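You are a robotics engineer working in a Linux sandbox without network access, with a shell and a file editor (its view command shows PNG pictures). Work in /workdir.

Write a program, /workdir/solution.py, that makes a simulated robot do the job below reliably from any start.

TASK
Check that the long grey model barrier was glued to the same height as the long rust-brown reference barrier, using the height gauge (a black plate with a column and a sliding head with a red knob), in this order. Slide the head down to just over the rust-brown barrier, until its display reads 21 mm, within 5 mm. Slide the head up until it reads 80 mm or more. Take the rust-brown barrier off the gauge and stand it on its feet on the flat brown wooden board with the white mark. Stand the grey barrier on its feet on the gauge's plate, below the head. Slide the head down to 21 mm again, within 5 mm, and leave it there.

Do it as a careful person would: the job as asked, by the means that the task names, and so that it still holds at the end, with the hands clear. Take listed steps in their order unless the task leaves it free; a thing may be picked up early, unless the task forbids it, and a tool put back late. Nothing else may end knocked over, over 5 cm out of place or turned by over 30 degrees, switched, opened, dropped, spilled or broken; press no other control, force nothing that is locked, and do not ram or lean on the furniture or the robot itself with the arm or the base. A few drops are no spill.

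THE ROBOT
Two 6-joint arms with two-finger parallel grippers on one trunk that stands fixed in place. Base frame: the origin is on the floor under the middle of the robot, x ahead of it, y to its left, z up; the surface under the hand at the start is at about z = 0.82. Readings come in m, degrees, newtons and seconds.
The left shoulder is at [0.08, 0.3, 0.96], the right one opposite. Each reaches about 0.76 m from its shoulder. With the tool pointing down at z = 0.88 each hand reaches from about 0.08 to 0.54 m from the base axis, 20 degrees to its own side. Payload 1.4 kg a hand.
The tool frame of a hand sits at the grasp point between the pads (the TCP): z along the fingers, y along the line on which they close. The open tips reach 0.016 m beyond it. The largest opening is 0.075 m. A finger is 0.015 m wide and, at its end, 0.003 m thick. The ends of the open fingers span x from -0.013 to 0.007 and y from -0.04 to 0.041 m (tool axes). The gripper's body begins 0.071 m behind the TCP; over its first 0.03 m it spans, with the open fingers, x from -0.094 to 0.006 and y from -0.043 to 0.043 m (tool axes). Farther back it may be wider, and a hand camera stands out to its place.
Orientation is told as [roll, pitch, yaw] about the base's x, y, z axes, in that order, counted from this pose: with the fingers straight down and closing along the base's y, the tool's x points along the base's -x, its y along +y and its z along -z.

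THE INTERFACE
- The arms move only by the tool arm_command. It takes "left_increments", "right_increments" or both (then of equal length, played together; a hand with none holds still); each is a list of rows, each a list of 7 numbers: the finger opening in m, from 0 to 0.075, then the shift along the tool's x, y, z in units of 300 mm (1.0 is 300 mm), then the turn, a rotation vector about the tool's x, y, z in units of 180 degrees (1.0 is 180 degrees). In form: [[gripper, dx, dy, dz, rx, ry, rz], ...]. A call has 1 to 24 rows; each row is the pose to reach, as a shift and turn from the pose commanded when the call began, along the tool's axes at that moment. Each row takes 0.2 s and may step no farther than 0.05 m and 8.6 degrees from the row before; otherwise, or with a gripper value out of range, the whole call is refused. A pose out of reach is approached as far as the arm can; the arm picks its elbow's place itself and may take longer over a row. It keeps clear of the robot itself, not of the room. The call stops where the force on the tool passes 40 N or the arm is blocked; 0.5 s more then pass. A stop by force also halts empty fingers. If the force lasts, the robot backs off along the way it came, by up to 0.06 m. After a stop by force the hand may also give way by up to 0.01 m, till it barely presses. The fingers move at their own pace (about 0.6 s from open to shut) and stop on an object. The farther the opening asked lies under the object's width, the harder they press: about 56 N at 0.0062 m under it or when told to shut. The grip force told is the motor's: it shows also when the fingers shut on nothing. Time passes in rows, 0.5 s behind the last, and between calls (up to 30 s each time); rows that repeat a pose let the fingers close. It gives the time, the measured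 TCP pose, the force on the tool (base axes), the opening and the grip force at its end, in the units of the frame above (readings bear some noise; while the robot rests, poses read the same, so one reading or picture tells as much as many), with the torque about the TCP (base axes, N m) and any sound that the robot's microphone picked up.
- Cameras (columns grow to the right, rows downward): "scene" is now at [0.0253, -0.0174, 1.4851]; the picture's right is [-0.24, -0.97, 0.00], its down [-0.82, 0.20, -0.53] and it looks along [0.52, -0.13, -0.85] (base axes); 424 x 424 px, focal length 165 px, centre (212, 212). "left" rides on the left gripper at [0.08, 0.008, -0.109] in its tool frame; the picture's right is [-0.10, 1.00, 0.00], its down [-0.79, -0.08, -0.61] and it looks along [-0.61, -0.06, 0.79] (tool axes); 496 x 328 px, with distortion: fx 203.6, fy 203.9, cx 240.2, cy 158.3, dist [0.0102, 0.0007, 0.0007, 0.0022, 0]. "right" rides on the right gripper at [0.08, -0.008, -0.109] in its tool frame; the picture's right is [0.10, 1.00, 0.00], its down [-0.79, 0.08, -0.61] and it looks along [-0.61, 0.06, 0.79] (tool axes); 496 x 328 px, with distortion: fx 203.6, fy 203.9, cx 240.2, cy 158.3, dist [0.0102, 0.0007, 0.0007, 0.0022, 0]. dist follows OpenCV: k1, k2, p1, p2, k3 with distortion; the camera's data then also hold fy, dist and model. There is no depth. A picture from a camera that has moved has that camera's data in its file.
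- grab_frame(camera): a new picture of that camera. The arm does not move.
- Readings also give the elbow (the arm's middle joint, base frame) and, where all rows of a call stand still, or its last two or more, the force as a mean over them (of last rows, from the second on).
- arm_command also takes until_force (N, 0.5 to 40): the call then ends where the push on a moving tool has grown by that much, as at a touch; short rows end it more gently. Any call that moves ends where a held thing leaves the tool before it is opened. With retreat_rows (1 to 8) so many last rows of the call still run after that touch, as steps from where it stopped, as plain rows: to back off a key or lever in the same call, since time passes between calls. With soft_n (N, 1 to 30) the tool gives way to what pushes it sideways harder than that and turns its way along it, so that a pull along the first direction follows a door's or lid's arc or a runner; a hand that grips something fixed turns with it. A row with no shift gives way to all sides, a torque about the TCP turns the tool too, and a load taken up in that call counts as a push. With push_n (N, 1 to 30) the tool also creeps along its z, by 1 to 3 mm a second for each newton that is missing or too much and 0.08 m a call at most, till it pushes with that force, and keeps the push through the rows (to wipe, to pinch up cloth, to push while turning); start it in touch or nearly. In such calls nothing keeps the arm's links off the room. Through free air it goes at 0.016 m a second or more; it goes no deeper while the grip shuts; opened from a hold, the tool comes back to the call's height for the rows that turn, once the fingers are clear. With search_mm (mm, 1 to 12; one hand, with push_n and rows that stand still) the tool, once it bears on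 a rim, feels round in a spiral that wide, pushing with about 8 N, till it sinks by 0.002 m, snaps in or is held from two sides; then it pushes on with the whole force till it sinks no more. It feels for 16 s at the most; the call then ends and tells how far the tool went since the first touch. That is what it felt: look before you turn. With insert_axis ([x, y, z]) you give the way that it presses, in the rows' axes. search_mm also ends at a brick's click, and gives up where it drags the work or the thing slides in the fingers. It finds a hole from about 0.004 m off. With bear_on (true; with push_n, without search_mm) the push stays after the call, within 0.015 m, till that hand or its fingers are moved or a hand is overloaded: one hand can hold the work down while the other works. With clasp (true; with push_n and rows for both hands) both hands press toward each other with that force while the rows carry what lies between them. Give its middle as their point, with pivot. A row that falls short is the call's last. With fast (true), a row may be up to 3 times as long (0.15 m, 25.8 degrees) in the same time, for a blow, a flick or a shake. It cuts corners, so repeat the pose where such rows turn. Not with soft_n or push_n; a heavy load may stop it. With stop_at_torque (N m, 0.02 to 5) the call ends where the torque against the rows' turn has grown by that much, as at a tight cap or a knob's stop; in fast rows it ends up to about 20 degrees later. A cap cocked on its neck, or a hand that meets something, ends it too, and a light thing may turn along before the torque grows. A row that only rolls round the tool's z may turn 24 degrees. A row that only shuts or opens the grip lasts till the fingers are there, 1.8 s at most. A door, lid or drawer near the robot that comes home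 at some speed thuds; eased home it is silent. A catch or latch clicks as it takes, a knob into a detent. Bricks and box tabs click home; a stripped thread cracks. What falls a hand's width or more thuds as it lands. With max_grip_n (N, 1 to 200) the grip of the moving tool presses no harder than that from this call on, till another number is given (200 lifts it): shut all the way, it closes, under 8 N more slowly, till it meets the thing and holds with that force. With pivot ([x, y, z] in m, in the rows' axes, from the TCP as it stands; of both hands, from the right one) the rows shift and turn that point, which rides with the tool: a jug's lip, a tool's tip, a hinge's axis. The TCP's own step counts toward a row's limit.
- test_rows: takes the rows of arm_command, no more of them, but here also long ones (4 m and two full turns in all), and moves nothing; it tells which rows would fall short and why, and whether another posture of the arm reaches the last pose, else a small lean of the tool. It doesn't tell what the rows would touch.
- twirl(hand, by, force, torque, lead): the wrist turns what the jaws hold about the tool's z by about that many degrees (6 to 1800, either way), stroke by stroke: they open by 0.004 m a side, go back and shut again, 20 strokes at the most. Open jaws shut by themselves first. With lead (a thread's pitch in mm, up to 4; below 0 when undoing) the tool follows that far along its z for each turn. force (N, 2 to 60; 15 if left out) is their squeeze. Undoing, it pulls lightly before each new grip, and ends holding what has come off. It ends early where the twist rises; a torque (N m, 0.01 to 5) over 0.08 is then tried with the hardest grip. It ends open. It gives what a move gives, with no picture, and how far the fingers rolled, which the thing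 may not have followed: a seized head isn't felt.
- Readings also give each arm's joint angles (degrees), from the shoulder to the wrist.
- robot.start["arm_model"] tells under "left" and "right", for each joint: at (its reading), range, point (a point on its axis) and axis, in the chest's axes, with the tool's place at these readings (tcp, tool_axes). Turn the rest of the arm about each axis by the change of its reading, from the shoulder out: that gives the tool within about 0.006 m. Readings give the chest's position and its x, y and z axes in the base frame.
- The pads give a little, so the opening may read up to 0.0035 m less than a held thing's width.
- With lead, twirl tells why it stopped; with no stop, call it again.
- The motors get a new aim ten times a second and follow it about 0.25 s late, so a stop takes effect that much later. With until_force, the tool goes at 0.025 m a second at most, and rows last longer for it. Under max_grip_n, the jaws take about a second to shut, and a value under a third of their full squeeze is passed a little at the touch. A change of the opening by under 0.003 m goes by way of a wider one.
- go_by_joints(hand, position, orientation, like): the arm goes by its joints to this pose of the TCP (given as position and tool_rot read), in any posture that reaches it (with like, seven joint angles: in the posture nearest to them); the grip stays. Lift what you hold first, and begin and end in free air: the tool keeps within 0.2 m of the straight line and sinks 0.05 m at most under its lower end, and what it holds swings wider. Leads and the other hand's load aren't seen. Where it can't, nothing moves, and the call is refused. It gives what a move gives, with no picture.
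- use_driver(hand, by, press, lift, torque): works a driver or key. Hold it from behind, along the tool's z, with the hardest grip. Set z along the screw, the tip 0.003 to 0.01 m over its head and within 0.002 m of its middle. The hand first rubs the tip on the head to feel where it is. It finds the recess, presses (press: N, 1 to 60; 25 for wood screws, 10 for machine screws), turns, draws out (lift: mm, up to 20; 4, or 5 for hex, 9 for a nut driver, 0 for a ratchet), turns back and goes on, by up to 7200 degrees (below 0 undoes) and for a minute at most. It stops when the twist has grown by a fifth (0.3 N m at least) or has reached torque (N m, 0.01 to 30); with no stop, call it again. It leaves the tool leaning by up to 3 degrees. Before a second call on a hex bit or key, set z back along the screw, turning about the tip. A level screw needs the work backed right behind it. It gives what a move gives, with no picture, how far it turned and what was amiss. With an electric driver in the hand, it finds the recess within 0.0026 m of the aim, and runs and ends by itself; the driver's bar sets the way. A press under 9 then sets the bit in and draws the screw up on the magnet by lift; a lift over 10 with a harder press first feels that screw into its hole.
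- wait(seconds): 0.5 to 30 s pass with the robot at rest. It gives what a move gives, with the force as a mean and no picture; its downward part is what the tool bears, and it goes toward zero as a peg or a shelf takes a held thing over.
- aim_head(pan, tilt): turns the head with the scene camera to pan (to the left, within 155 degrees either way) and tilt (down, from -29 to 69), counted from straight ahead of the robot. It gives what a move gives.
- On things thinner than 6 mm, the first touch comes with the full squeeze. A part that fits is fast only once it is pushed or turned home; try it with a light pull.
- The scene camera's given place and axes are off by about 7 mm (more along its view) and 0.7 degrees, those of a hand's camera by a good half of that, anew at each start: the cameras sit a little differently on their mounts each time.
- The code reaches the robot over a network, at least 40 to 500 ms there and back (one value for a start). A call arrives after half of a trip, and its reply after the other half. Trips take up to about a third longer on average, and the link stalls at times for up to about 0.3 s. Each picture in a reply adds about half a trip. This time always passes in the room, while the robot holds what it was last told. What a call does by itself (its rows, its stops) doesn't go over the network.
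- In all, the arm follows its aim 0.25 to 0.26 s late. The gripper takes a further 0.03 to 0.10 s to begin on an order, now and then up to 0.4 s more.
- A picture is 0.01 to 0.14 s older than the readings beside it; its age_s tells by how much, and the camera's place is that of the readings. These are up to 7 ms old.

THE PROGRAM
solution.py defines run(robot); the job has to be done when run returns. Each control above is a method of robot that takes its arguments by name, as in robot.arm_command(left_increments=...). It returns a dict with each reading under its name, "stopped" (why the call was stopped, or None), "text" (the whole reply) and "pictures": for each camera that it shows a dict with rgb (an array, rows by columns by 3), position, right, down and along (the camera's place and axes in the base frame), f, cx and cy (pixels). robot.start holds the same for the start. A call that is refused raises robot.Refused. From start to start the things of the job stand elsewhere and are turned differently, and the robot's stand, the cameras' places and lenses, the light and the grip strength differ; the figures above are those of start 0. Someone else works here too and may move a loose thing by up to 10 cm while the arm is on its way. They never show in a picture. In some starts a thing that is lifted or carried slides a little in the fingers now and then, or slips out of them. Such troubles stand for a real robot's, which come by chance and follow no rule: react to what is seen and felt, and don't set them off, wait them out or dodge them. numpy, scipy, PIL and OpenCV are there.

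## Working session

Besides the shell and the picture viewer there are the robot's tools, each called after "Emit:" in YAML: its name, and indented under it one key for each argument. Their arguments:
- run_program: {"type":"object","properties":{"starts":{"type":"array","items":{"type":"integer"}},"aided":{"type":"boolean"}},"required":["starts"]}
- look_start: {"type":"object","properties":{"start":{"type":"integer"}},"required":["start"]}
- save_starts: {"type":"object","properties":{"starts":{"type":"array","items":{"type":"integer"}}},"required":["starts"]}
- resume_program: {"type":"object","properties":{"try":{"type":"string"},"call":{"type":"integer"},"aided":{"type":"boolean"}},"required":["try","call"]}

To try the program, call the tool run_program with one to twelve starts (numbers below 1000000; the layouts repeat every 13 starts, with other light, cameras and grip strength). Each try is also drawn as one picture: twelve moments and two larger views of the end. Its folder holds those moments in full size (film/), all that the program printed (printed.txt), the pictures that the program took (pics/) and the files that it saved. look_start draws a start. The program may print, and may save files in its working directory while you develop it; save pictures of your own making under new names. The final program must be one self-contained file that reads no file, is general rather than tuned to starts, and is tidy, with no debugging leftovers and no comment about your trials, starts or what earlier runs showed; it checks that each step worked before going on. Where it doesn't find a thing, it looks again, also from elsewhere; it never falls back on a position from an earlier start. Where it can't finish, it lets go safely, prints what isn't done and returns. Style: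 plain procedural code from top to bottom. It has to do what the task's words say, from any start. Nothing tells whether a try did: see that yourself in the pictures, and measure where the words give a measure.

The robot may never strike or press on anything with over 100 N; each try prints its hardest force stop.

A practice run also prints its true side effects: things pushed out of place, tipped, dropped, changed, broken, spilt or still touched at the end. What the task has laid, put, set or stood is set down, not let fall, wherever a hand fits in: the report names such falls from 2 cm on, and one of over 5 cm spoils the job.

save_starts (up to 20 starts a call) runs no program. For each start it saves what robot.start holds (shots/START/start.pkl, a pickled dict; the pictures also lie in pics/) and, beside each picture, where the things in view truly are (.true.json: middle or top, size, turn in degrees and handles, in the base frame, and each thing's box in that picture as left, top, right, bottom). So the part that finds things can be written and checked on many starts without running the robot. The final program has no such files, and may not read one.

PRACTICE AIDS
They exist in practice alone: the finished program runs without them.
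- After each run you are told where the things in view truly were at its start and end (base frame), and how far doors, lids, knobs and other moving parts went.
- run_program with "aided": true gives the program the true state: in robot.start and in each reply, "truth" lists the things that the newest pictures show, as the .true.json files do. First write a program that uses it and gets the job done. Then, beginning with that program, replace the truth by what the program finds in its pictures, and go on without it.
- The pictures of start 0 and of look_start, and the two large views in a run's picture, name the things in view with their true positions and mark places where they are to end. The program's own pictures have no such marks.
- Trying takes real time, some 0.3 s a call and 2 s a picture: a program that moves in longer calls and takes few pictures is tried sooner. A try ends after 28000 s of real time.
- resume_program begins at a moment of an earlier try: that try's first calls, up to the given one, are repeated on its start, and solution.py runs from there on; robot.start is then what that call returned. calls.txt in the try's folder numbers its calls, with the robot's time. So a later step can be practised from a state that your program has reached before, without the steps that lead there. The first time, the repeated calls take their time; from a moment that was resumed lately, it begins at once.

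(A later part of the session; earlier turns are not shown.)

```bash
cd /workdir && ls && wc -l src/*.py harness.py && cat src/a_head.py src/b_arm.py
```

```text
__pycache__
build.sh
cal0.py
cal1.py
cal2.py
col.py
dev.py
dev_solution.py
harness.py
kin.py
main.py
mont.py
ov.py
pics
reach.py
runs
shots
solution.py
src
start0
t_scene.py
v
vis0.py
  115 src/a_head.py
  140 src/b_arm.py
  211 src/c_pic.py
  182 src/d_find.py
  220 src/e_job.py
   63 harness.py
  931 total
"""Check a grey model barrier against a rust-brown one on a height gauge.

The gauge's plate is the landmark: every hand picture is fitted to its outline, which tells where
the hand truly is. Poses are 4 x 4 matrices, lengths metres, angles radians.
"""
import itertools

import cv2
import numpy as np
from scipy.spatial.transform import Rotation

DEG = np.pi / 180
BENCH_Z = 0.82
LOW_READING, HIGH_READING = 0.021, 0.086

# Shapes are lists of boxes (lowest corner, highest corner). Each thing's origin is the middle of
# its underside, with y along its long side and x from its front to its back.
PLATE_TOP, BOARD_TOP, BARRIER_TOP = 0.025, 0.009, 0.0187
PLATE = [((-0.06, -0.125, 0), (0.06, 0.125, PLATE_TOP))]
COLUMN = [((0.036, -0.01, 0.025), (0.048, 0.01, 0.191)), ((0.03, -0.017, 0.025), (0.054, 0.017, 0.031))]
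CASE = [((0.019, -0.024, 0.028), (0.052, 0.024, 0.062))]
PROBE = [((-0.023, -0.005, 0.026), (0.02, 0.005, 0.034)), ((-0.021, -0.003, 0), (-0.015, 0.003, 0.026)),
         ((-0.036, -0.012, 0), (0, 0.012, 0.003)), ((-0.03, -0.018, 0), (-0.006, 0.018, 0.003))]
KNOB = [((0.022, -0.054, 0.036), (0.038, -0.036, 0.052))]
DISPLAY = [((0.02, -0.018, 0.039), (0.02, 0.018, 0.058))]
BOARD = [((-0.05, -0.125, 0), (0.05, 0.125, BOARD_TOP))]
RAIL = [((-0.009, -0.105, 0.0085), (-0.006, 0.105, BARRIER_TOP))]
POSTS = [((-0.006, y - 0.003, 0.003), (0.006, y + 0.003, BARRIER_TOP)) for y in (-0.07, 0.07)]
FEET = [((-0.01, y - 0.01, 0), (0.01, y + 0.01, 0.003)) for y in (-0.07, 0.07)]
RAIL_X, RAIL_Z, PROBE_X = -0.0075, 0.0136, -0.018

# The hand, in tool axes. FINGER is a finger's outline as x, z and thickness.
FINGER = np.array([(0.006, 0.016, 0.003), (-0.008, 0.016, 0.003), (-0.05, -0.035, 0.016),
                   (-0.08, -0.052, 0.016), (-0.094, -0.071, 0.012), (0.006, -0.071, 0.024),
                   (0.006, -0.048, 0.024)])
PALM = [((-0.094, -0.045, -0.101), (0.006, 0.045, -0.066))]
PINCH = np.array([-0.003, 0, 0.008])
TOOL_DOWN = np.diag([-1.0, 1, -1, 1])
WIDE, KNOB_GAP, RAIL_GAP = 0.075, 0.045, 0.018

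# What the joint readings leave out: joint offsets, joint play, the arm's stand and the camera's mount.
OFFSET, PLAY, STAND, MOUNT = slice(0, 6), slice(6, 12), slice(12, 15), slice(15, 21)
PLAY_SPREAD = np.array([0.2, 0.2, 0.1, 0.25, 0.15, 0.15]) * DEG
ERROR_SPREAD = np.r_[np.array([2, 1, 1, 3.5, 3, 3]) * DEG, PLAY_SPREAD, [0.016, 0.012, 0.007],
                     [0.004] * 3, [0.3 * DEG] * 3]
FRICTION_LAG = np.array([0.15, 0.9, 0.5, 0.35, 0.35, 0.2]) * DEG


class Trouble(Exception):
    """A step did not work as planned."""


# ---------------------------------------------------------------- geometry

def shift(x, y, z):
    pose = np.eye(4)
    pose[:3, 3] = x, y, z
    return pose


def turn(x, y, z):
    pose = np.eye(4)
    pose[:3, :3] = cv2.Rodrigues(np.array([x, y, z], float))[0]
    return pose


def nudge(pose, step):
    """The pose shifted, and turned about its own origin, along the base's axes."""
    moved = turn(*step[3:]) @ pose
    moved[:3, 3] = pose[:3, 3] + step[:3]
    return moved


def between(start, end):
    """The step that nudges one pose into another."""
    angles = Rotation.from_matrix(end[:3, :3] @ start[:3, :3].T).as_rotvec()
    return np.concatenate([end[:3, 3] - start[:3, 3], angles])


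def outward(pose, points):
    return np.asarray(points) @ pose[:3, :3].T + pose[:3, 3]


def inward(pose, points):
    return (np.asarray(points) - pose[:3, 3]) @ pose[:3, :3]


def heading(pose):
    return np.arctan2(-pose[0, 1], pose[1, 1])


def facing_robot(pose):
    """The same flat thing, turned end for end if need be so that its x points away from the robot."""
    return pose if pose[0, 0] > 0 else pose @ turn(0, 0, np.pi)


def corners(pose, shape):
    return outward(pose, [list(itertools.product(*zip(*box))) for box in shape])


def distance(pose, shape, points):
    """How far each point is outside a shape; below zero inside it."""
    boxes, local = np.array(shape), inward(pose, points)[..., None, :]
    out = np.maximum(boxes[:, 0] - local, local - boxes[:, 1])
    return (np.linalg.norm(out.clip(0), axis=-1) + out.max(-1).clip(None, 0)).min(-1)


def head_pose(job, reading=None):
    return job["gauge"] @ shift(0, 0, PLATE_TOP + (job["reading"] if reading is None else reading))


def ramp(values, low, high):
    return np.clip((values - low) / (high - low), 0, 1).astype(np.float32)


# ---------------------------------------------------------------- arms

def new_arm(start, name):
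    model = start["arm_model"][name]
    joints = [i for i, axis in enumerate(model["axis"]) if any(axis)]
    chest, tool = shift(*start["chest position"]), shift(*model["tcp"])
    tool[:3, :3] = Rotation.from_matrix(np.transpose(model["tool_axes"])).as_matrix()
    limits = np.array(model["range"])[joints] * DEG + [3 * DEG, -3 * DEG]
    limits[2, 0] = 38 * DEG  # a nearly straight elbow gives false force stops
    arm = {"name": name, "side": 1 if name == "left" else -1, "joints": joints, "limits": limits,
           "pivots": outward(chest, np.array(model["point"])[joints]), "axes": np.array(model["axis"])[joints],
           "zero": np.array(model["at"])[joints] * DEG, "tool": chest @ tool,
           "error": np.zeros(len(ERROR_SPREAD)), "calibrated": False,
           "lag": np.array([-FRICTION_LAG, FRICTION_LAG]), "gap": WIDE, "way_out": []}
    take_readings(arm, start)
    arm["mount"] = np.linalg.inv(arm["read"]) @ camera_pose(start["pictures"][name])
    arm["order"], arm["aim"], arm["seen_at"] = arm["read"], arm["angles"], arm["angles"]
    tie = np.eye(len(ERROR_SPREAD))  # the offsets turn the hand far more than they shift it
    tie[STAND, OFFSET] = -chain(arm, arm["angles"])[1][:3]
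    arm["doubt"] = tie @ np.diag(ERROR_SPREAD ** 2) @ tie.T
    return arm


def take_readings(arm, reply):
    name = arm["name"]
    arm["angles"] = np.array(reply[name + "_joint angles"])[arm["joints"]] * DEG
    arm["width"] = reply[name + "_grip_width"]
    angles = Rotation.from_euler("xyz", reply[name + "_tool_rot"], degrees=True).as_rotvec()
    arm["read"] = shift(*reply[name + "_position"]) @ turn(*angles) @ TOOL_DOWN


def chain(arm, angles):
    """The tool's pose by the arm's model, and the step that each joint gives it."""
    spin, place, pivots, axes = np.eye(3), np.zeros(3), [], []
    for pivot, axis, angle in zip(arm["pivots"], arm["axes"], angles - arm["zero"]):
        pivots.append(spin @ pivot + place)
        axes.append(spin @ axis)
        spin = spin @ cv2.Rodrigues(axis * angle)[0]
        place = pivots[-1] - spin @ pivot
    moved = shift(*place)
    moved[:3, :3] = spin
    tool = moved @ arm["tool"]
    return tool, np.hstack([np.cross(axes, tool[:3, 3] - pivots), axes]).T


def true_chain(arm, angles):
    tool, steps = chain(arm, angles + arm["error"][OFFSET] + arm["error"][PLAY])
    tool[:3, 3] += arm["error"][STAND]
    return tool, steps


def pinch_pose(arm, angles=None):
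    """Where the fingertips' pinch point truly is. All aims are given for this point."""
    return true_chain(arm, arm["angles"] if angles is None else angles)[0] @ shift(*PINCH)


def solve(arm, aim, angles):
    """Joint angles for an aim. Out of reach, the hand tilts, but least about the line it closes on."""
    low, high = arm["limits"].T
    weight = np.eye(6)
    weight[3:, 3:] = np.diag([0.006, 0.06, 0.006]) @ aim[:3, :3].T
    for _ in range(40):
        tool, steps = true_chain(arm, angles)
        steps[:3] += np.cross(steps[3:].T, tool[:3, :3] @ PINCH).T
        steps, miss = weight @ steps, weight @ between(tool @ shift(*PINCH), aim)
        free = np.ones(6, bool)
        while True:
            change = np.linalg.lstsq(steps * free, miss, rcond=1e-6)[0] * free
            blocked = (angles <= low) & (change < 0) | (angles >= high) & (change > 0)
            if not blocked.any():
                break
            free[np.argmax(abs(change) * blocked)] = False
        angles = np.clip(angles + change / max(1, abs(change).max() / 0.3), low, high)
        if abs(change).max() < 3e-4:
            break
    return angles


def send(job, arm, orders):
    """Play joint orders as rows. Raises Trouble if the robot stops on the way."""
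    poses = [arm["order"]]
    for angles in orders:
        last = poses[-1]
        step = between(last, chain(arm, angles)[0])
        parts = int(max(np.linalg.norm(step[:3]) / 0.048, np.linalg.norm(step[3:]) / (8.3 * DEG))) + 1
        poses += [nudge(last, step * (i + 1) / parts) for i in range(parts)]
    poses = poses[1:] or poses
    for first in range(0, len(poses), 24):
        batch = poses[first:first + 24]
        steps = [between(np.eye(4), np.linalg.inv(arm["order"]) @ pose) for pose in batch]
        rows = [np.r_[arm["gap"], step[:3] / 0.3, step[3:] / np.pi].tolist() for step in steps]
        reply = job["robot"].arm_command(**{arm["name"] + "_increments": rows})
        take_readings(arm, reply)
        arm["order"] = batch[-1]
        if reply["stopped"]:
            arm["order"], arm["aim"] = arm["read"], arm["angles"]
            raise Trouble(f"the {arm['name']} arm stopped: {reply['stopped']}")


def move(job, arm, aim, pace=0.025, free=True):
    """Go straight to an aim and ease in, with each joint ordered ahead by what its friction holds back.

    A move through free air also measures that lag anew.
    """
    start = pinch_pose(arm, arm["aim"])
    step = between(start, pinch_pose(arm, solve(arm, aim, arm["aim"])))
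    count = int(1.5 * max(np.linalg.norm(step[:3]) / pace, np.linalg.norm(step[3:]) / (7.5 * DEG))) + 3
    reached, way, run, orders = arm["angles"], np.zeros(6), np.zeros(6), []
    for share in np.sin(np.linspace(0, np.pi / 2, count + 1)[1:]) ** 2:
        arm["aim"] = solve(arm, nudge(start, step * share), arm["aim"])
        change = arm["aim"] - reached
        change[abs(change) < 0.07 * DEG] = 0
        run = np.where(change * way < 0, 0, run) + change
        reached, way = reached + change, np.sign(run)
        orders.append(reached + (arm["lag"][0] * (1 - way) + arm["lag"][1] * (1 + way)) / 2)
    send(job, arm, orders)
    if free:
        short = np.clip(reached - arm["angles"], -0.6 * DEG, 0.6 * DEG)
        arm["lag"] += 0.7 * short * [way <= 0, way >= 0]


def settle(job, arm, aim, within=0.001):
    """Move to an aim and correct until the readings put the fingertips there."""
    for _ in range(5):
        move(job, arm, aim, pace=0.008)
        if np.linalg.norm(between(pinch_pose(arm), aim)[:3]) < within:
            break


def relax(job, arm):
    """Order the pose that the arm is in, so that it presses on nothing."""
    arm["aim"] = arm["angles"]
    send(job, arm, [arm["aim"] + arm["lag"].mean(0)])


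def set_gap(job, arm, gap):
    arm["gap"] = gap
    send(job, arm, [])
```

```bash
cd /workdir && cat src/c_pic.py
```

```text
# ---------------------------------------------------------------- pictures

def camera_pose(picture):
    pose = shift(*picture["position"])
    axes = np.transpose([picture["right"], picture["down"], picture["along"]])
    pose[:3, :3] = Rotation.from_matrix(axes).as_matrix()
    return pose


def to_pixels(view, local):
    """Where points given in the camera's axes lie in its picture."""
    depth = np.maximum(local[..., 2], 0.004)
    x, y = local[..., 0] / depth, local[..., 1] / depth
    k1, k2, p1, p2, k3 = view.get("dist", [0] * 5)
    a, b = x.clip(-1.5, 1.5), y.clip(-1.5, 1.5)
    r2 = a * a + b * b
    bulge = 1 + r2 * (k1 + r2 * (k2 + r2 * k3))
    x = x * bulge + 2 * p1 * a * b + p2 * (r2 + 2 * a * a)
    y = y * bulge + 2 * p2 * a * b + p1 * (r2 + 2 * b * b)
    return np.stack([view["cx"] + view["f"] * x, view["cy"] + view.get("fy", view["f"]) * y], -1) - 0.5


def project(view, points, pose=None):
    return to_pixels(view, inward(view["pose"] if pose is None else pose, points))


def sample(image, pixels):
    """The image's values at these pixels; zero outside it."""
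    grid = pixels.reshape(-1, pixels.shape[-2], 2).astype(np.float32)
    return cv2.remap(image, grid, None, cv2.INTER_LINEAR).reshape(pixels.shape[:-1] + image.shape[2:])


def blur(image, sigma):
    return cv2.GaussianBlur(image, (0, 0), sigma)


def paint(size, solids, grow=0):
    """A mask of convex solids, each given by its corners' pixels."""
    mask = np.zeros(size, np.uint8)
    for pixels in solids:
        cv2.fillConvexPoly(mask, cv2.convexHull(np.int32(pixels * 16)), 1, shift=4)
    return cv2.dilate(mask, np.ones((2 * grow + 1,) * 2)).astype(np.float32)


def covered(view, pose, shape, grow=0):
    solids = [box for box in inward(view["pose"], corners(pose, shape)) if box[:, 2].max() > 0]
    return paint(view["light"].shape, [to_pixels(view, box) for box in solids], grow)


def take_view(job, camera):
    """A picture, with its colours told relative to the bench's wood so that the light drops out."""
    view = dict(job["robot"].grab_frame(camera=camera)["pictures"][camera])
    view["pose"] = camera_pose(view)
    red, green, blue = cv2.split(np.log(blur(view["rgb"].astype(np.float32), 0.6) + 6))
    warm = (red - green > 0.08) & (red - green < 0.45) & (green - blue > 0.17) & (green > np.median(green))
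    if warm.mean() < 0.01:
        raise Trouble(f"the {camera} camera does not see the bench")
    bench = warm & (green >= np.median(green[warm]))
    hue = red - green - 0.3 * (green - blue)
    for key, value in ("light", green), ("red", red - green), ("warmth", red - blue), ("hue", hue):
        view[key] = value - np.median(value[bench])
    view["wood"] = ramp(view["warmth"], -0.33, -0.2) * ramp(view["light"], -1.1, -0.8) * ramp(view["red"], 0.4, 0.25)
    view["clear"] = np.ones_like(green)
    return view


def hand_mask(arm, view):
    """The part of a hand's picture that its own gripper hides."""
    half = arm["width"] / 2
    fingers = [[(x, side * (half + out), z) for x, z, thick in FINGER for out in (0, thick)] for side in (1, -1)]
    mount = nudge(arm["mount"], arm["error"][MOUNT])
    solids = [project(view, solid, mount) for solid in fingers + list(corners(np.eye(4), PALM))]
    return paint(view["light"].shape, solids, 4 if arm["calibrated"] else 8)


def gauge_mask(job, view):
    """The part of a picture that the gauge's column and head hide."""
    column = covered(view, job["gauge"], COLUMN, 3)
    return np.maximum(column, covered(view, head_pose(job), CASE + PROBE + KNOB, 4))


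# ---------------------------------------------------------------- where the hands truly are

def hand_camera(arm):
    """The hand camera's true pose, and the step that each of the arm's errors gives it."""
    tool, steps = true_chain(arm, arm["angles"])
    pose = tool @ nudge(arm["mount"], arm["error"][MOUNT])
    steps[:3] += np.cross(steps[3:].T, pose[:3, 3] - tool[:3, 3]).T
    return pose, np.hstack([steps, steps, np.eye(6, 3), np.kron(np.eye(2), tool[:3, :3])])


def pixel_slopes(view, points, pose):
    """How the points' pixels move with a step of the camera."""
    here = project(view, points, pose)
    return np.stack([project(view, points, nudge(pose, step)) - here for step in np.eye(6) * 1e-5], -1) / 1e-5


def plate_outline(job, view):
    """Points on the plate's outline as the camera sees it, their pixels and the outward normals there."""
    low, high = np.array(PLATE[0]) + [(0.0003, 0.0003, 0), (-0.0003, -0.0003, -0.0008)]  # less its bevel
    eye = inward(job["gauge"], view["pose"][:3, 3])
    points, along = [], []
    for a, b, c in (0, 1, 2), (1, 2, 0), (2, 0, 1):
        for face_b, face_c in itertools.product((low, high), repeat=2):
            sees_b = eye[b] > high[b] if face_b is high else eye[b] < low[b]
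            sees_c = eye[c] > high[c] if face_c is high else eye[c] < low[c]
            if sees_b != sees_c:
                for t in np.arange(low[a] + 0.004, high[a] - 0.003, 0.003):
                    points.append(np.roll([t, face_b[b], face_c[c]], a))
                    along.append(job["gauge"][:3, a] * 0.001)
    points = outward(job["gauge"], points)
    pixels = project(view, points)
    normals = (project(view, points + along) - pixels)[:, ::-1] * [1, -1]
    normals /= np.linalg.norm(normals, axis=1, keepdims=True) + 1e-9
    middle = outward(job["gauge"], (low + high) / 2)
    inwards = project(view, points + 0.01 * (middle - points)) - pixels
    return points, pixels, -normals * np.sign((inwards * normals).sum(1, keepdims=True))


def rough_turn(job, view):
    """The turn of the camera that best lays the plate's outline on the edges of the wood."""
    points, _, normals = plate_outline(job, view)
    wood = blur(view["wood"], 2.5)
    slope = np.dstack([cv2.Sobel(wood, -1, 1, 0), cv2.Sobel(wood, -1, 0, 1)]) * view["clear"][..., None]
    turns = np.array(list(itertools.product(range(-13, 14), range(-13, 14), range(-10, 11, 2)))) * DEG
    local = inward(view["pose"], points[::2]) @ Rotation.from_rotvec(turns).as_matrix()
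    scores = (sample(slope, to_pixels(view, local)) * normals[::2]).sum(-1).clip(0).sum(1)
    return np.r_[0, 0, 0, view["pose"][:3, :3] @ turns[scores.argmax()]]


def find_edges(view, pixels, normals, reach):
    """The step from dark plate to wood near each pixel, and whether there is one."""
    offsets = np.arange(-reach - 1, reach + 1.01, 0.25)
    profile = sample(view["rgb"][..., 0].astype(np.float32), pixels[:, None] + normals[:, None] * offsets[:, None])
    rise = profile[:, 8:] - profile[:, :-8]
    near_peak = abs(np.arange(rise.shape[1]) - rise.argmax(1)[:, None]) <= 4
    weight = (rise - 0.75 * rise.max(1, keepdims=True)).clip(1e-6) * near_peak
    edges = pixels + normals * (weight @ offsets[4:-4] / weight.sum(1))[:, None]
    outside, inside = sample(view["wood"], edges + 3 * normals), sample(view["wood"], edges - 3 * normals)
    return edges, (rise.max(1) > 12) & (outside > 0.6) & (inside < 0.4)


def locate_hand(job, arm, view, rough):
    """Update the arm's errors so that the plate's outline fits the picture. Tells whether it does."""
    before, weight_before = arm["error"], np.linalg.inv(arm["doubt"])
    view["pose"], steps = hand_camera(arm)
    if rough:
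        gain = arm["doubt"] @ steps.T @ np.linalg.inv(steps @ arm["doubt"] @ steps.T)
        arm["error"] = before + gain @ rough_turn(job, view)
        view["pose"], steps = hand_camera(arm)
    clear = view["clear"] * (1 - gauge_mask(job, view))
    for reach in (12, 9, 6, 4, 3, 2) if rough else (7, 4, 3, 2):
        points, pixels, normals = plate_outline(job, view)
        edges, found = find_edges(view, pixels, normals, reach)
        in_sight = sample(clear, edges + 4 * normals) * sample(clear, edges - 4 * normals) > 0.99
        for _ in range(3):
            miss = ((edges - project(view, points)) * normals).sum(1)
            slopes = np.einsum("ni,nij->nj", normals, pixel_slopes(view, points, view["pose"])) @ steps
            trusted = slopes.T * (found & in_sight) / (1 + (2.5 * miss / reach) ** 2) ** 2 / 0.7 ** 2
            doubt = np.linalg.inv(trusted @ slopes + weight_before)
            arm["error"] = arm["error"] + doubt @ (trusted @ miss + weight_before @ (before - arm["error"]))
            view["pose"], steps = hand_camera(arm)
    fitting = np.sum(found & in_sight & (abs(miss) < 1))
    view["fit"] = fitting, in_sight.sum()
    if fitting < max(25, 0.5 * in_sight.sum()):
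        arm["error"] = before
        view["pose"] = hand_camera(arm)[0]
        return False
    arm["doubt"] = doubt
    return True


def look(job, arm):
    """A picture from a hand, which also corrects where that hand is thought to be."""
    view = take_view(job, arm["name"])
    view["clear"] = 1 - hand_mask(arm, view)
    kept = np.ones(len(ERROR_SPREAD))
    kept[PLAY] = 0.97 * np.exp(-abs(arm["angles"] - arm["seen_at"]).max() / (5 * DEG))
    arm["doubt"] = arm["doubt"] * np.outer(kept, kept) + np.diag((1 - kept ** 2) * ERROR_SPREAD ** 2)
    arm["error"], arm["seen_at"] = arm["error"] * kept, arm["angles"]
    view["located"] = arm["calibrated"] and locate_hand(job, arm, view, False)
    if not arm["calibrated"]:
        view["located"] = locate_hand(job, arm, view, True)
    return view


def find_fingertips(arm, views):
    """Update the camera's mount from where the open fingertips show against bright backgrounds."""
    light = np.exp(np.max([view["light"] for view in views], axis=0))
    dark = ramp(light, 0.65, 0.45)
    half = arm["width"] / 2
    tips = np.array([(0.006, side * (half + 0.0012), 0.016) for side in (1, -1)])
    mount = nudge(arm["mount"], arm["error"][MOUNT])
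    expected, seen = project(views[0], tips, mount), []
    for left, top in np.int32(project(views[0], tips, arm["mount"])) - 22:
        patch = dark[top:top + 45, left:left + 45]
        labels = cv2.connectedComponents(np.uint8(patch > 0.5))[1]
        rows, columns = np.nonzero(labels == 1 + np.bincount(labels[-1], minlength=2)[1:].argmax())
        if len(rows) < 30 or rows.min() < 3 or np.ptp(columns[rows < rows.min() + 3]) > 10:
            return False
        end, column = rows.min(), columns[rows < rows.min() + 3].mean()
        row = end + 1.5 - patch[end - 2:end + 2, round(column) - 1:round(column) + 2].max(1).sum()
        seen.append((left + column, top + row))
    slopes = np.zeros((4, len(ERROR_SPREAD)))
    slopes[:, MOUNT] = pixel_slopes(views[0], tips, mount).reshape(4, 6)
    gain = arm["doubt"] @ slopes.T @ np.linalg.inv(slopes @ arm["doubt"] @ slopes.T + 0.3 ** 2 * np.eye(4))
    arm["error"] = arm["error"] + gain @ (seen - expected).ravel()
    arm["doubt"] = arm["doubt"] - gain @ slopes @ arm["doubt"]
    return True
```

```bash
cd /workdir && cat src/d_find.py
```

```text
# ---------------------------------------------------------------- finding things

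def plan_grid(height, cell):
    """Points of a level map of the work area."""
    x, y = np.meshgrid(np.arange(0.15, 0.9, cell), np.arange(-0.42, 0.42, cell), indexing="ij")
    return np.stack([x, y, np.full_like(x, height)], -1)


def plan_map(views, key, grid):
    """What the views show under this key on a level map, and where any of them sees the map."""
    total, weight = 0, 0
    for view in views:
        local = inward(view["pose"], grid)
        pixels = to_pixels(view, local)
        share = sample(view["clear"], pixels) * (local[..., 2] > 0) / (local ** 2).sum(-1)
        total, weight = total + share * sample(view[key], pixels), weight + share
    return np.float32(total / (weight + 1e-6)), np.float32(weight > 0.1)


def find_rectangle(views, key, height, size, rim, cell, headings):
    """The level rectangle that stands out most from its rim: its contrast and its pose."""
    grid = plan_grid(height, cell)
    values, seen = plan_map(views, key, grid)
    reach = int((np.hypot(*size) / 2 + 1.5 * rim) / cell) + 1
    x, y = np.mgrid[-reach:reach + 1, -reach:reach + 1] * cell
    best = -np.inf, None
    for angle in headings:
        across, along = x * np.cos(angle) + y * np.sin(angle), y * np.cos(angle) - x * np.sin(angle)
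        beyond = np.maximum(abs(across) - size[0] / 2, abs(along) - size[1] / 2)
        inner = ramp(beyond, cell / 2, -cell / 2)
        outer = ramp(beyond - rim, cell / 2, -cell / 2) - inner
        inner, outer = inner / inner.sum(), outer / outer.sum()
        inside = cv2.filter2D(values, -1, inner) / (0.7 * cv2.filter2D(seen, -1, inner) + 0.3)
        around = cv2.filter2D(values, -1, outer) / (0.9 * cv2.filter2D(seen, -1, outer) + 0.1)
        contrast = inside - around
        at = np.unravel_index(contrast.argmax(), contrast.shape)
        if contrast[at] > best[0]:
            best = contrast[at], shift(*grid[at]) @ turn(0, 0, angle)
    return best


def fit_shape(views, key, shape, pose, region):
    """Slide and turn a shape on its support until its silhouette best matches the views.

    The match is a correlation, taken where the views show the region (a box's corners).
    """
    crops = []
    for view in views:
        mask = paint(view["light"].shape, [project(view, region)]) * view["clear"]
        if mask.sum() > 150:
            left, top, width, height = cv2.boundingRect(np.uint8(mask))
            window = np.s_[top:top + height, left:left + width]
            crops.append((view, (left, top), mask[window] > 0, view[key][window][mask[window] > 0]))

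    def match(trial):
        solids, sums = corners(trial, shape), np.full(3, 1e-6) * [0, 1, 1]
        for view, origin, mask, values in crops:
            fine = paint(np.multiply(mask.shape, 3), (project(view, solids) - origin) * 3 + 1)
            drawn = blur(cv2.resize(fine, mask.shape[::-1], interpolation=cv2.INTER_AREA), 0.9)[mask]
            drawn, values = drawn - drawn.mean(), values - values.mean()
            sums += np.array([drawn @ values, drawn @ drawn, values @ values]) / np.sqrt(len(values))
        return sums[0] / np.sqrt(sums[1] * sums[2])

    along = pose[:3, 1]
    moves = np.array([np.r_[along[1], -along[0], 0, 0, 0, 0], np.r_[3 * along, 0, 0, 0], [0, 0, 0, 0, 0, 12]])
    moves = np.vstack([moves, moves[0] + moves[2], moves[0] - moves[2]])
    score = match(pose)
    for size in 0.004, 0.002, 0.001, 0.0005:
        for _ in range(12):
            last = score
            for step in np.vstack([moves, -moves]) * size:
                trial = match(nudge(pose, step))
                if trial > score:
                    score, pose = trial, nudge(pose, step)
            if score == last:
                break
    return score, pose


def find_gauge(job):
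    """Find the dark plate and its red knob with the head camera, turning the head if need be."""
    for pan, tilt in (0, 50), (-20, 55), (20, 55), (0, 35):
        job["robot"].aim_head(pan=pan, tilt=tilt)
        view = take_view(job, "scene")
        view["plate"] = (1 - view["wood"]) * ramp(view["light"], -0.3, -0.55) * ramp(view["red"], -0.55, -0.4)
        contrast, top = find_rectangle([view], "plate", BENCH_Z + 0.015, (0.135, 0.25), 0.02, 0.005,
                                       np.arange(-60, 61, 4) * DEG)
        pose = top @ shift(0, 0, -0.015)
        region = corners(pose, [((-0.07, -0.15, 0), (0.085, 0.15, PLATE_TOP))])[0]
        job["gauge"] = fit_shape([view], "plate", PLATE + COLUMN, pose, region)[1]
        job["reading"] = knob_height(job, view, 2.5)
        if contrast > 0.5 and job["reading"] is not None:
            return view
    raise Trouble("the height gauge was not found")


def knob_height(job, view, spread=1.0):
    """The head's reading as told by the height of its red knob; None if the knob does not show."""
    red = blur(ramp(view["red"], 0.25, 0.5) * ramp(view["light"] + view["red"], -0.9, -0.6) * view["clear"], spread)
    readings = np.arange(0, 0.1, 0.0005)
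    ring = [(0.03 + 0.008 * np.cos(a), y, 0.044 + 0.008 * np.sin(a))
            for a in np.arange(8) * np.pi / 4 for y in (-0.052, -0.045, -0.038)]
    points = np.array([outward(head_pose(job, reading), ring) for reading in readings])
    scores = sample(red, project(view, points)).mean(1)
    if scores.max() < 0.4 / spread ** 2:
        return None
    return np.average(readings, weights=(scores - 0.7 * scores.max()).clip(0))


def find_board(job, views):
    """The board is a redder and darker wood than the bench, with a white mark in its middle."""
    for view in views:
        brown = ramp(blur(view["hue"], 1), 0.005, 0.03) * ramp(view["light"], -0.06, -0.18) * view["wood"]
        white = ramp(view["warmth"], -0.25, -0.4) * ramp(view["light"], -0.15, 0.05)
        view["board"] = np.maximum(brown, white)
    contrast, top = find_rectangle(views, "board", BENCH_Z + BOARD_TOP, (0.1, 0.25), 0.015, 0.004,
                                   np.arange(-90, 90, 4) * DEG)
    pose = top @ shift(0, 0, -BOARD_TOP)
    region = corners(pose, [((-0.07, -0.15, 0), (0.07, 0.15, BOARD_TOP))])[0]
    score, pose = fit_shape(views, "board", BOARD, pose, region)
    if contrast < 0.3:
        raise Trouble("the board was not found")
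    job["board"] = facing_robot(pose)
    return contrast, score


def mark_barrier(job, view, colour):
    """A copy of the view that tells how much each pixel looks like the barrier of this colour."""
    view = dict(view, clear=view["clear"] * (1 - gauge_mask(job, view)))
    if colour == "rust":
        view["barrier"] = ramp(view["hue"], 0.08, 0.25) * ramp(view["red"], 0.12, 0.35) \
            * ramp(view["light"] + view["red"], -2.0, -1.6)
        return view
    span = np.linalg.norm(view["pose"][:3, 3] - outward(job["gauge"], (-0.06, 0, 0)))
    kernel = np.ones((int(0.018 * view["f"] / span) * 2 + 1,) * 2)
    cool = -view["warmth"].clip(-0.6, 0.05)
    plate = covered(view, job["gauge"], PLATE, 2)
    on_wood = ramp(cv2.morphologyEx(cool, cv2.MORPH_TOPHAT, kernel), 0.08, 0.35) * ramp(view["light"], 0.3, 0.15)
    middle = covered(view, job["gauge"], [((-0.055, -0.12, PLATE_TOP), (0.055, 0.12, PLATE_TOP))]) * view["clear"]
    level = blur(view["light"] * middle, len(kernel) / 3) / (blur(middle, len(kernel) / 3) + 1e-6)
    on_plate = ramp(view["light"] - level, 0.08, 0.4) * ramp(view["warmth"], -0.1, -0.25)
    view["barrier"] = np.where(plate > 0, on_plate, on_wood)
    view["clear"] = view["clear"] * np.maximum(1 - plate, middle)
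    return view


def support_height(job, pose):
    """The height of what lies under a barrier's middle."""
    for name, shape, top in ("gauge", PLATE, PLATE_TOP), ("board", BOARD, BOARD_TOP):
        if distance(job[name], shape, (*pose[:2, 3], BENCH_Z + top / 2)) < 0:
            return BENCH_Z + top
    return BENCH_Z


def find_barrier(job, views, colour):
    """Find a barrier, be it on the plate, the board or the bench."""
    views = [mark_barrier(job, view, colour) for view in views]
    shape = RAIL + POSTS + (FEET if colour == "grey" else [])
    fits = []
    for height in BENCH_Z + np.array([0, BOARD_TOP, PLATE_TOP]):
        contrast, rail = find_rectangle(views, "barrier", height + RAIL_Z, (0.008, 0.21), 0.008, 0.003,
                                        np.arange(-90, 90, 3) * DEG)
        region = corners(rail, [((-0.028, -0.135, -RAIL_Z), (0.028, 0.135, 0.008))])[0]
        for flip in 0, np.pi:
            pose = rail @ turn(0, 0, flip) @ shift(-RAIL_X, 0, -RAIL_Z)
            if contrast > 0.12 and abs(support_height(job, pose) - height) < 0.001:
                fits.append(fit_shape(views, "barrier", shape, pose, region) + (contrast,))
    score, pose, _ = max(fits, key=lambda fit: fit[0], default=(0, None, 0))
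    if score < 0.45:
        raise Trouble(f"the {colour} barrier was not found")
    job[colour] = pose
    return [(round(f[0], 2), round(float(f[2]), 2)) for f in fits]


def read_display(job, view):
    reading = knob_height(job, dict(view, clear=np.ones_like(view["clear"])))
    if reading is None:
        raise Trouble("the display cannot be read")
    job["reading"] = reading
    return reading
```

```bash
cd /workdir && cat src/e_job.py; cat harness.py; cat build.sh
```

```text
# ---------------------------------------------------------------- choosing grips

def hand_balls(arm, gap):
    """The hand as balls (middle in the pinch point's axes, radius): fingers, palm, wrist and camera."""
    edge = np.vstack([np.linspace(a, b, 9) for a, b in zip(FINGER, np.roll(FINGER, -1, axis=0))])
    balls = [(x, side * (gap / 2 + out), z, 0) for x, z, thick in edge for out in (0, thick) for side in (1, -1)]
    balls += [(x, y, -0.086, 0.015) for x in np.linspace(-0.081, -0.007, 5) for y in np.linspace(-0.03, 0.03, 5)]
    balls += [(-0.044, 0, z, 0.033) for z in (-0.12, -0.145, -0.17)]
    balls += [(x, 0, -0.12, 0.008) for x in np.linspace(0, 0.07, 6)]
    balls += [(*outward(arm["mount"], (0, 0, -0.012)), 0.018)]
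    return np.array(balls) - np.r_[PINCH, 0]


def clearance(balls, hand, obstacles):
    points = outward(hand, balls[:, :3])
    return min((distance(pose, shape, points) - balls[:, 3]).min() for pose, shape in obstacles)


def side_grip(arm, lean, tilt):
    """The hand closing along x, camera on top, leaning to its own side and tilted towards the robot."""
    side = arm["side"]
    return turn(0, -tilt, 0) @ turn(-side * lean, 0, 0) @ turn(0, 0, side * np.pi / 2) @ TOOL_DOWN


def choose_knob_grip(job, arm):
    """The hand's pose on the knob, in the head's axes, that reaches the whole slide and sees the display."""
    balls, options = hand_balls(arm, KNOB_GAP), []
    for lean, tilt in itertools.product((15, 25, 35), (30, 40, 50)):
        grip = shift(*np.mean(KNOB[0], axis=0)) @ side_grip(arm, lean * DEG, tilt * DEG) @ shift(-0.001, 0, 0.004)
        cost = 0.1 * (lean - tilt)
        for reading in LOW_READING, HIGH_READING:
            aim = head_pose(job, reading) @ grip
            miss = between(aim, pinch_pose(arm, solve(arm, aim, arm["zero"])))
            room = clearance(balls, aim, [(job["gauge"] @ shift(0, 0, BARRIER_TOP), PLATE)])
            cost += np.linalg.norm(miss[3:]) / DEG + 1000 * (np.linalg.norm(miss[:3]) + max(0, 0.018 - room))
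        options.append((cost, grip))
    cost, grip = min(options, key=lambda option: option[0])
    if cost > 25:
        raise Trouble("the knob is out of reach")
    return grip


def rail_grip(arm, barrier, grip):
    """The hand's pose on a standing barrier's rail."""
    lean = grip["lean"]
    heel = (PINCH[0] - FINGER[1, 0]) * np.sin(lean) + (FINGER[1, 1] - PINCH[2]) * np.cos(lean)
    rail = facing_robot(barrier @ shift(RAIL_X, 0, grip["height"] + heel))
    return rail @ shift(0, grip["along"], 0) @ side_grip(arm, lean, 3 * DEG)


def choose_rail_grip(job, colour, goal, slack):
    """The hand and grip that best reach a barrier and its goal, where it may stand askew by the slack."""
    barrier, options = job[colour], []
    gauge = [(job["gauge"], COLUMN), (head_pose(job), CASE + PROBE + KNOB)]
    for arm in job["arms"]:
        balls = hand_balls(arm, RAIL_GAP)
        for lean, along in itertools.product(np.array([12, 18, 24, 30]) * DEG, np.arange(-0.04, 0.041, 0.008)):
            grip = {"lean": lean, "along": along, "height": 0.005}
            pinch = rail_grip(arm, barrier, grip)[:3, 3]
            if barrier[2, 3] < BENCH_Z + 0.001 and distance(job["board"], BOARD, (*pinch[:2], BENCH_Z)) < 0.019:
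                grip["height"] = BOARD_TOP + 0.001
            cost = 60 * abs(along) + 0.05 * lean / DEG + 300 * grip["height"]
            for place, askew in (barrier, 5 * DEG), (goal, slack):
                aim = rail_grip(arm, place, grip)
                hand = pinch_pose(arm, solve(arm, aim, arm["zero"]))
                miss = between(aim, hand)
                cost += (np.linalg.norm(miss[3:5]) / (7 * DEG)) ** 2 + 2 * (miss[5] / askew) ** 2
                cost += 1000 * np.linalg.norm(miss[:3])
                cost += 600 * max(0, 0.014 - clearance(balls, shift(0, 0, 0.012) @ hand, gauge))
                cost += 600 * max(0, 0.005 - clearance(balls, hand, [(place, POSTS)]))
            options.append((cost, arm, grip))
    cost, arm, grip = min(options, key=lambda option: option[0])
    if cost > 40:
        raise Trouble(f"no grip reaches both the {colour} barrier and its place")
    grip["cost"] = cost
    return arm, grip


# ---------------------------------------------------------------- the steps

def lookout(job, arm, back, aside, height, pitch):
    """A pose on the arm's own side from which its camera faces the things in front of the gauge."""
    place = shift(*outward(job["gauge"], (-back, arm["side"] * aside, height)))
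    bearing = heading(job["gauge"]) - arm["side"] * np.arctan2(aside, back - 0.04)
    return place @ turn(0, 0, bearing) @ turn(0, -pitch * DEG, 0) @ TOOL_DOWN


def go_in(job, arm, aims):
    """Go through these aims, and note them as the way back."""
    for aim in aims:
        move(job, arm, aim)
        arm["way_out"].append(aim)


def withdraw(job, arm):
    """Back out the way the hand came and park it clear of the work, looking at it."""
    while arm["way_out"]:
        move(job, arm, arm["way_out"].pop())
    arm["gap"] = WIDE
    park = lookout(job, arm, 0.17, 0.22, 0.15, 25)
    if np.linalg.norm(between(pinch_pose(arm), park)[:3]) > 0.03:
        move(job, arm, park, pace=0.035)


def calibrate(job, arm):
    """Learn the arm's errors by looking at the plate from several sides."""
    views = []
    for place in (0.17, 0.22, 0.15, 25), (0.06, 0.15, 0.13, 30), (0.13, 0.03, 0.14, 30), \
            (0.2, 0.06, 0.14, 20), (0.1, 0.2, 0.1, 15), (0.16, 0.12, 0.1, 15):
        move(job, arm, lookout(job, arm, *place), pace=0.035)
        views.append(look(job, arm))
        if sum(view["located"] for view in views) >= 4 and find_fingertips(arm, views):
            arm["calibrated"] = True
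            return look(job, arm)
    raise Trouble(f"the {arm['name']} hand's camera does not find the plate")


def slide_to(job, arm, goal, within):
    """With the knob in hand, slide the head in shrinking steps until the display shows the goal."""
    for _ in range(14):
        left = goal - read_display(job, look(job, arm))
        if abs(left) < within:
            relax(job, arm)
            return
        step = np.clip(0.75 * left, -0.025, 0.025)
        move(job, arm, shift(0, 0, step) @ pinch_pose(arm, arm["aim"]), pace=0.005, free=False)
    raise Trouble(f"the head stays at {job['reading'] * 1000:.1f} mm")


def slide_head(job, goals):
    arm = job["arms"][1]
    grip = choose_knob_grip(job, arm)
    arm["gap"] = KNOB_GAP
    near = shift(0, -0.012, 0) @ grip @ shift(0, 0, -0.035)
    go_in(job, arm, [head_pose(job, 0.07) @ shift(-0.04, -0.08, 0.01) @ near, head_pose(job) @ near])
    read_display(job, look(job, arm))
    settle(job, arm, head_pose(job) @ shift(0, -0.005, 0) @ grip @ shift(0, 0, -0.008), 0.003)
    look(job, arm)
    settle(job, arm, head_pose(job) @ grip, 0.0015)
    set_gap(job, arm, 0)
    if not 0.012 < arm["width"] < 0.023:
        raise Trouble("the fingers missed the knob")
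    for goal, within in goals:
        slide_to(job, arm, goal, within)
    set_gap(job, arm, KNOB_GAP)
    arm["way_out"].pop()
    move(job, arm, head_pose(job) @ near)
    read_display(job, look(job, arm))
    withdraw(job, arm)


def move_barrier(job, colour, goal, slack):
    arm, grip = choose_rail_grip(job, colour, goal, slack)
    pick = rail_grip(arm, job[colour], grip)
    arm["gap"] = 0.03
    high = BENCH_Z + PLATE_TOP + 0.045

    def over(aim, height, back=0.0, aside=0.0):
        return shift(*job["gauge"][:3, :3] @ (-back, arm["side"] * aside, height - aim[2, 3])) @ aim

    def back_of(aim):
        return max(0, inward(job["gauge"], aim[:3, 3])[0] + 0.085)

    go_in(job, arm, [over(pick, high + 0.02, back_of(pick) + 0.02, 0.08), over(pick, high, back_of(pick))])
    views = [look(job, arm)]
    find_barrier(job, views + job["views"], colour)
    pick = rail_grip(arm, job[colour], grip)
    arm["gap"] = RAIL_GAP
    settle(job, arm, shift(0, 0, 0.022) @ pick, 0.002)
    views.append(look(job, arm))
    find_barrier(job, views, colour)
    pick = rail_grip(arm, job[colour], grip)
    settle(job, arm, shift(0, 0, 0.005) @ pick, 0.002)
    look(job, arm)
    settle(job, arm, pick)
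    look(job, arm)
    set_gap(job, arm, 0.007)
    set_gap(job, arm, 0)
    look(job, arm)
    place = rail_grip(arm, goal, grip)
    carry = pick[2, 3] - job[colour][2, 3] + BENCH_Z + PLATE_TOP + 0.01
    move(job, arm, over(pick, carry), pace=0.008)
    look(job, arm)
    move(job, arm, over(place, carry), pace=0.015)
    look(job, arm)
    settle(job, arm, shift(0, 0, 0.005) @ place, 0.0015)
    look(job, arm)
    move(job, arm, shift(0, 0, -0.001) @ place, pace=0.004, free=False)
    look(job, arm)
    set_gap(job, arm, 0.007)
    set_gap(job, arm, RAIL_GAP)
    move(job, arm, shift(0, 0, 0.022) @ place, pace=0.008)
    views = [look(job, arm)]
    arm["way_out"] = [over(place, high + 0.02, back_of(place) + 0.02, 0.08)]
    arm["gap"] = 0.03
    move(job, arm, over(place, high, back_of(place)))
    views.append(look(job, arm))
    withdraw(job, arm)
    views.append(look(job, arm))
    find_barrier(job, views, colour)


def run(robot):
    job = {"robot": robot, "arms": [new_arm(robot.start, name) for name in ("left", "right")]}
    views = [find_gauge(job)]
    for arm in job["arms"]:
        views.append(calibrate(job, arm))
        withdraw(job, arm)
        look(job, arm)
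    job["views"] = views[1:]
    find_board(job, views)
    find_barrier(job, views[1:], "rust")
    find_barrier(job, views[1:], "grey")
    slide_head(job, [(LOW_READING + 0.0005, 0.001), (HIGH_READING, 0.003)])
    move_barrier(job, "rust", job["board"] @ shift(0, 0, BOARD_TOP), 10 * DEG)
    move_barrier(job, "grey", job["gauge"] @ shift(PROBE_X, 0, PLATE_TOP), 2.5 * DEG)
    slide_head(job, [(LOW_READING + 0.0005, 0.001)])
    for arm in job["arms"]:
        look(job, arm)
    take_view(job, "scene")
import sys,pickle,time,traceback;sys.path.insert(0,'/workdir')
import numpy as np, main as M
np.set_printoptions(precision=1,suppress=True,linewidth=200)
NAMES={'rust':'rusty model barrier','grey':'grey model barrier','board':'diorama base board','gauge':'height gauge','head':'height gauge head'}
S={'T':{},'calls':[],'views':[],'job':None,'t':0}
def tpose(t): return M.shift(t['centre'][0],t['centre'][1],t['foot_top_z'][0])@M.turn(0,0,np.radians(t['yaw']+90))
def terr(job,k):
    T=S['T']
    if NAMES[k] not in T or k not in job or job[k] is None: return 'no truth'
    a=M.facing_robot(np.linalg.inv(job['gauge'])@job[k]);b=M.facing_robot(np.linalg.inv(tpose(T[NAMES['gauge']]))@tpose(T[NAMES[k]]))
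    d=M.between(b,a);return f"err {d[:3]*1000} {np.degrees(d[5]):.1f} x{job[k][0,0]:.0f} tilt{T[NAMES[k]]['tilt']}"
def log(*a): print(f"[{len(S['calls'])} {S['t']:.0f}s]",*a,file=S['f'],flush=True)
class Rob:
    def __init__(s,r): s.r=r;s.start=r.start;s.Refused=r.Refused;s.tr(r.start)
    def tr(s,o):
        for t in o.get('truth') or []:
            old=S['T'].get(t['name'])
            if old and t['name'] in NAMES.values() and 'yaw' in t and (old['centre'],old['yaw'],old['tilt'])!=(t['centre'],t['yaw'],t['tilt']): log('   TRUE',t['name'],t['centre'],t['yaw'],'tilt',t['tilt'],t['foot_top_z'])
            S['T'][t['name']]=t
    def __getattr__(s,n):
        def f(**k):
            o=getattr(s.r,n)(**k);S['calls'].append((n,k,o));S['t']=o.get('t',S['t']);s.tr(o)
            if o['stopped']: log('STOPPED',o['stopped'])
            for l in o['text'].split('\n'):
                if not l.startswith(('t:','left_','right_','chest','head pan','taken','left joints allow','right joints allow')): log('TEXT',l[:300])
            return o
        return f
def wrap(name,after):
    if not hasattr(M,name): return
    fn=getattr(M,name)
    def g(*a,**k):
        t=time.process_time()
        if isinstance(a[0],dict) and 'robot' in a[0]: S['job']=a[0]
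        try: r=fn(*a,**k)
        except M.Trouble as e:
            log(name,'TROUBLE',e);raise
        m=after(r,*a,**k)
        if m: log(name,m,'cpu%.1f'%(time.process_time()-t) if time.process_time()-t>.5 else '')
        return r
    setattr(M,name,g)
_look=M.look
def look(job,arm,*a,**k):
    b=M.pinch_pose(arm);v=_look(job,arm,*a,**k);p=M.pinch_pose(arm)
    v['call']=len(S['calls']);S['views'].append(dict(call=len(S['calls']),cam=arm['name'],pose=v['pose'],clear=v['clear']>.5,T=dict(S['T']),job={k:x for k,x in job.items() if k in('gauge','reading','board','rust','grey')},arm=dict(arm)))
    log('look',arm['name'][0],v.get('located'),[int(x) for x in v.get('fit',())],'at',M.inward(job['gauge'],p[:3,3])*1000,'d',(p-b)[:3,3]*1000);return v
M.look=look
def mv(r,job,arm,aim,*a,**k):
    d=M.between(aim,M.pinch_pose(arm));return f"{arm['name'][0]} err {d[:3]*1000} rot {np.degrees(d[3:])} F {S['calls'][-1][2][arm['name']+'_ft_force']} dq {np.degrees(arm['angles']-arm['aim'])}"
wrap('move',mv)
wrap('set_gap',lambda r,job,arm,g,*a,**k:f"{g} -> {arm['width']} {S['calls'][-1][2][arm['name']+'_grip_force']}N")
wrap('find_gauge',lambda r,job:f"{job['gauge'][:3,3]*1000} {np.degrees(M.heading(job['gauge'])):.1f} {job['reading']:.4f} true {S['T'].get('height gauge',{}).get('centre')}")
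wrap('calibrate',lambda r,job,arm:f"off {np.degrees(arm['error'][:6])} stand {arm['error'][12:15]*1000} mount {arm['error'][15:18]*1000} {np.degrees(arm['error'][18:21])}")
wrap('find_board',lambda r,job,*a,**k:f"{r} {terr(job,'board')}")
wrap('find_barrier',lambda r,job,v,c,*a,**k:f"{c} {r} {terr(job,c)}")
wrap('read_display',lambda r,job,*a,**k:f"{r*1000:.1f} true {S['T'].get(NAMES['head'],{}).get('now')}")
wrap('choose_rail_grip',lambda r,*a,**k:f"{r[0]['name']} { {k:round(float(v),3) for k,v in r[1].items() if np.isscalar(v)} }")
wrap('choose_knob_grip',lambda r,*a,**k:f"z {r[:3,2]*10}")
def run(robot,fn=None):
    S['f']=open('dev.txt','w');t=time.process_time()
    try: (fn or M.run)(Rob(robot))
    except Exception: log(traceback.format_exc());print(traceback.format_exc()[-400:])
    log('cpu',time.process_time()-t)
    pickle.dump(dict(start=robot.start,calls=S['calls'],views=S['views']),open('log.pkl','wb'))
cat /workdir/src/[a-z]_*.py > /workdir/main.py
```

```bash
cd /workdir && sh build.sh && cat solution.py && ls runs
```

```text
import sys;sys.path.insert(0,'/workdir')
from harness import run
002_start1
003_start2
004_start4
005_start4
006_start12
006_start3
007_start3
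```

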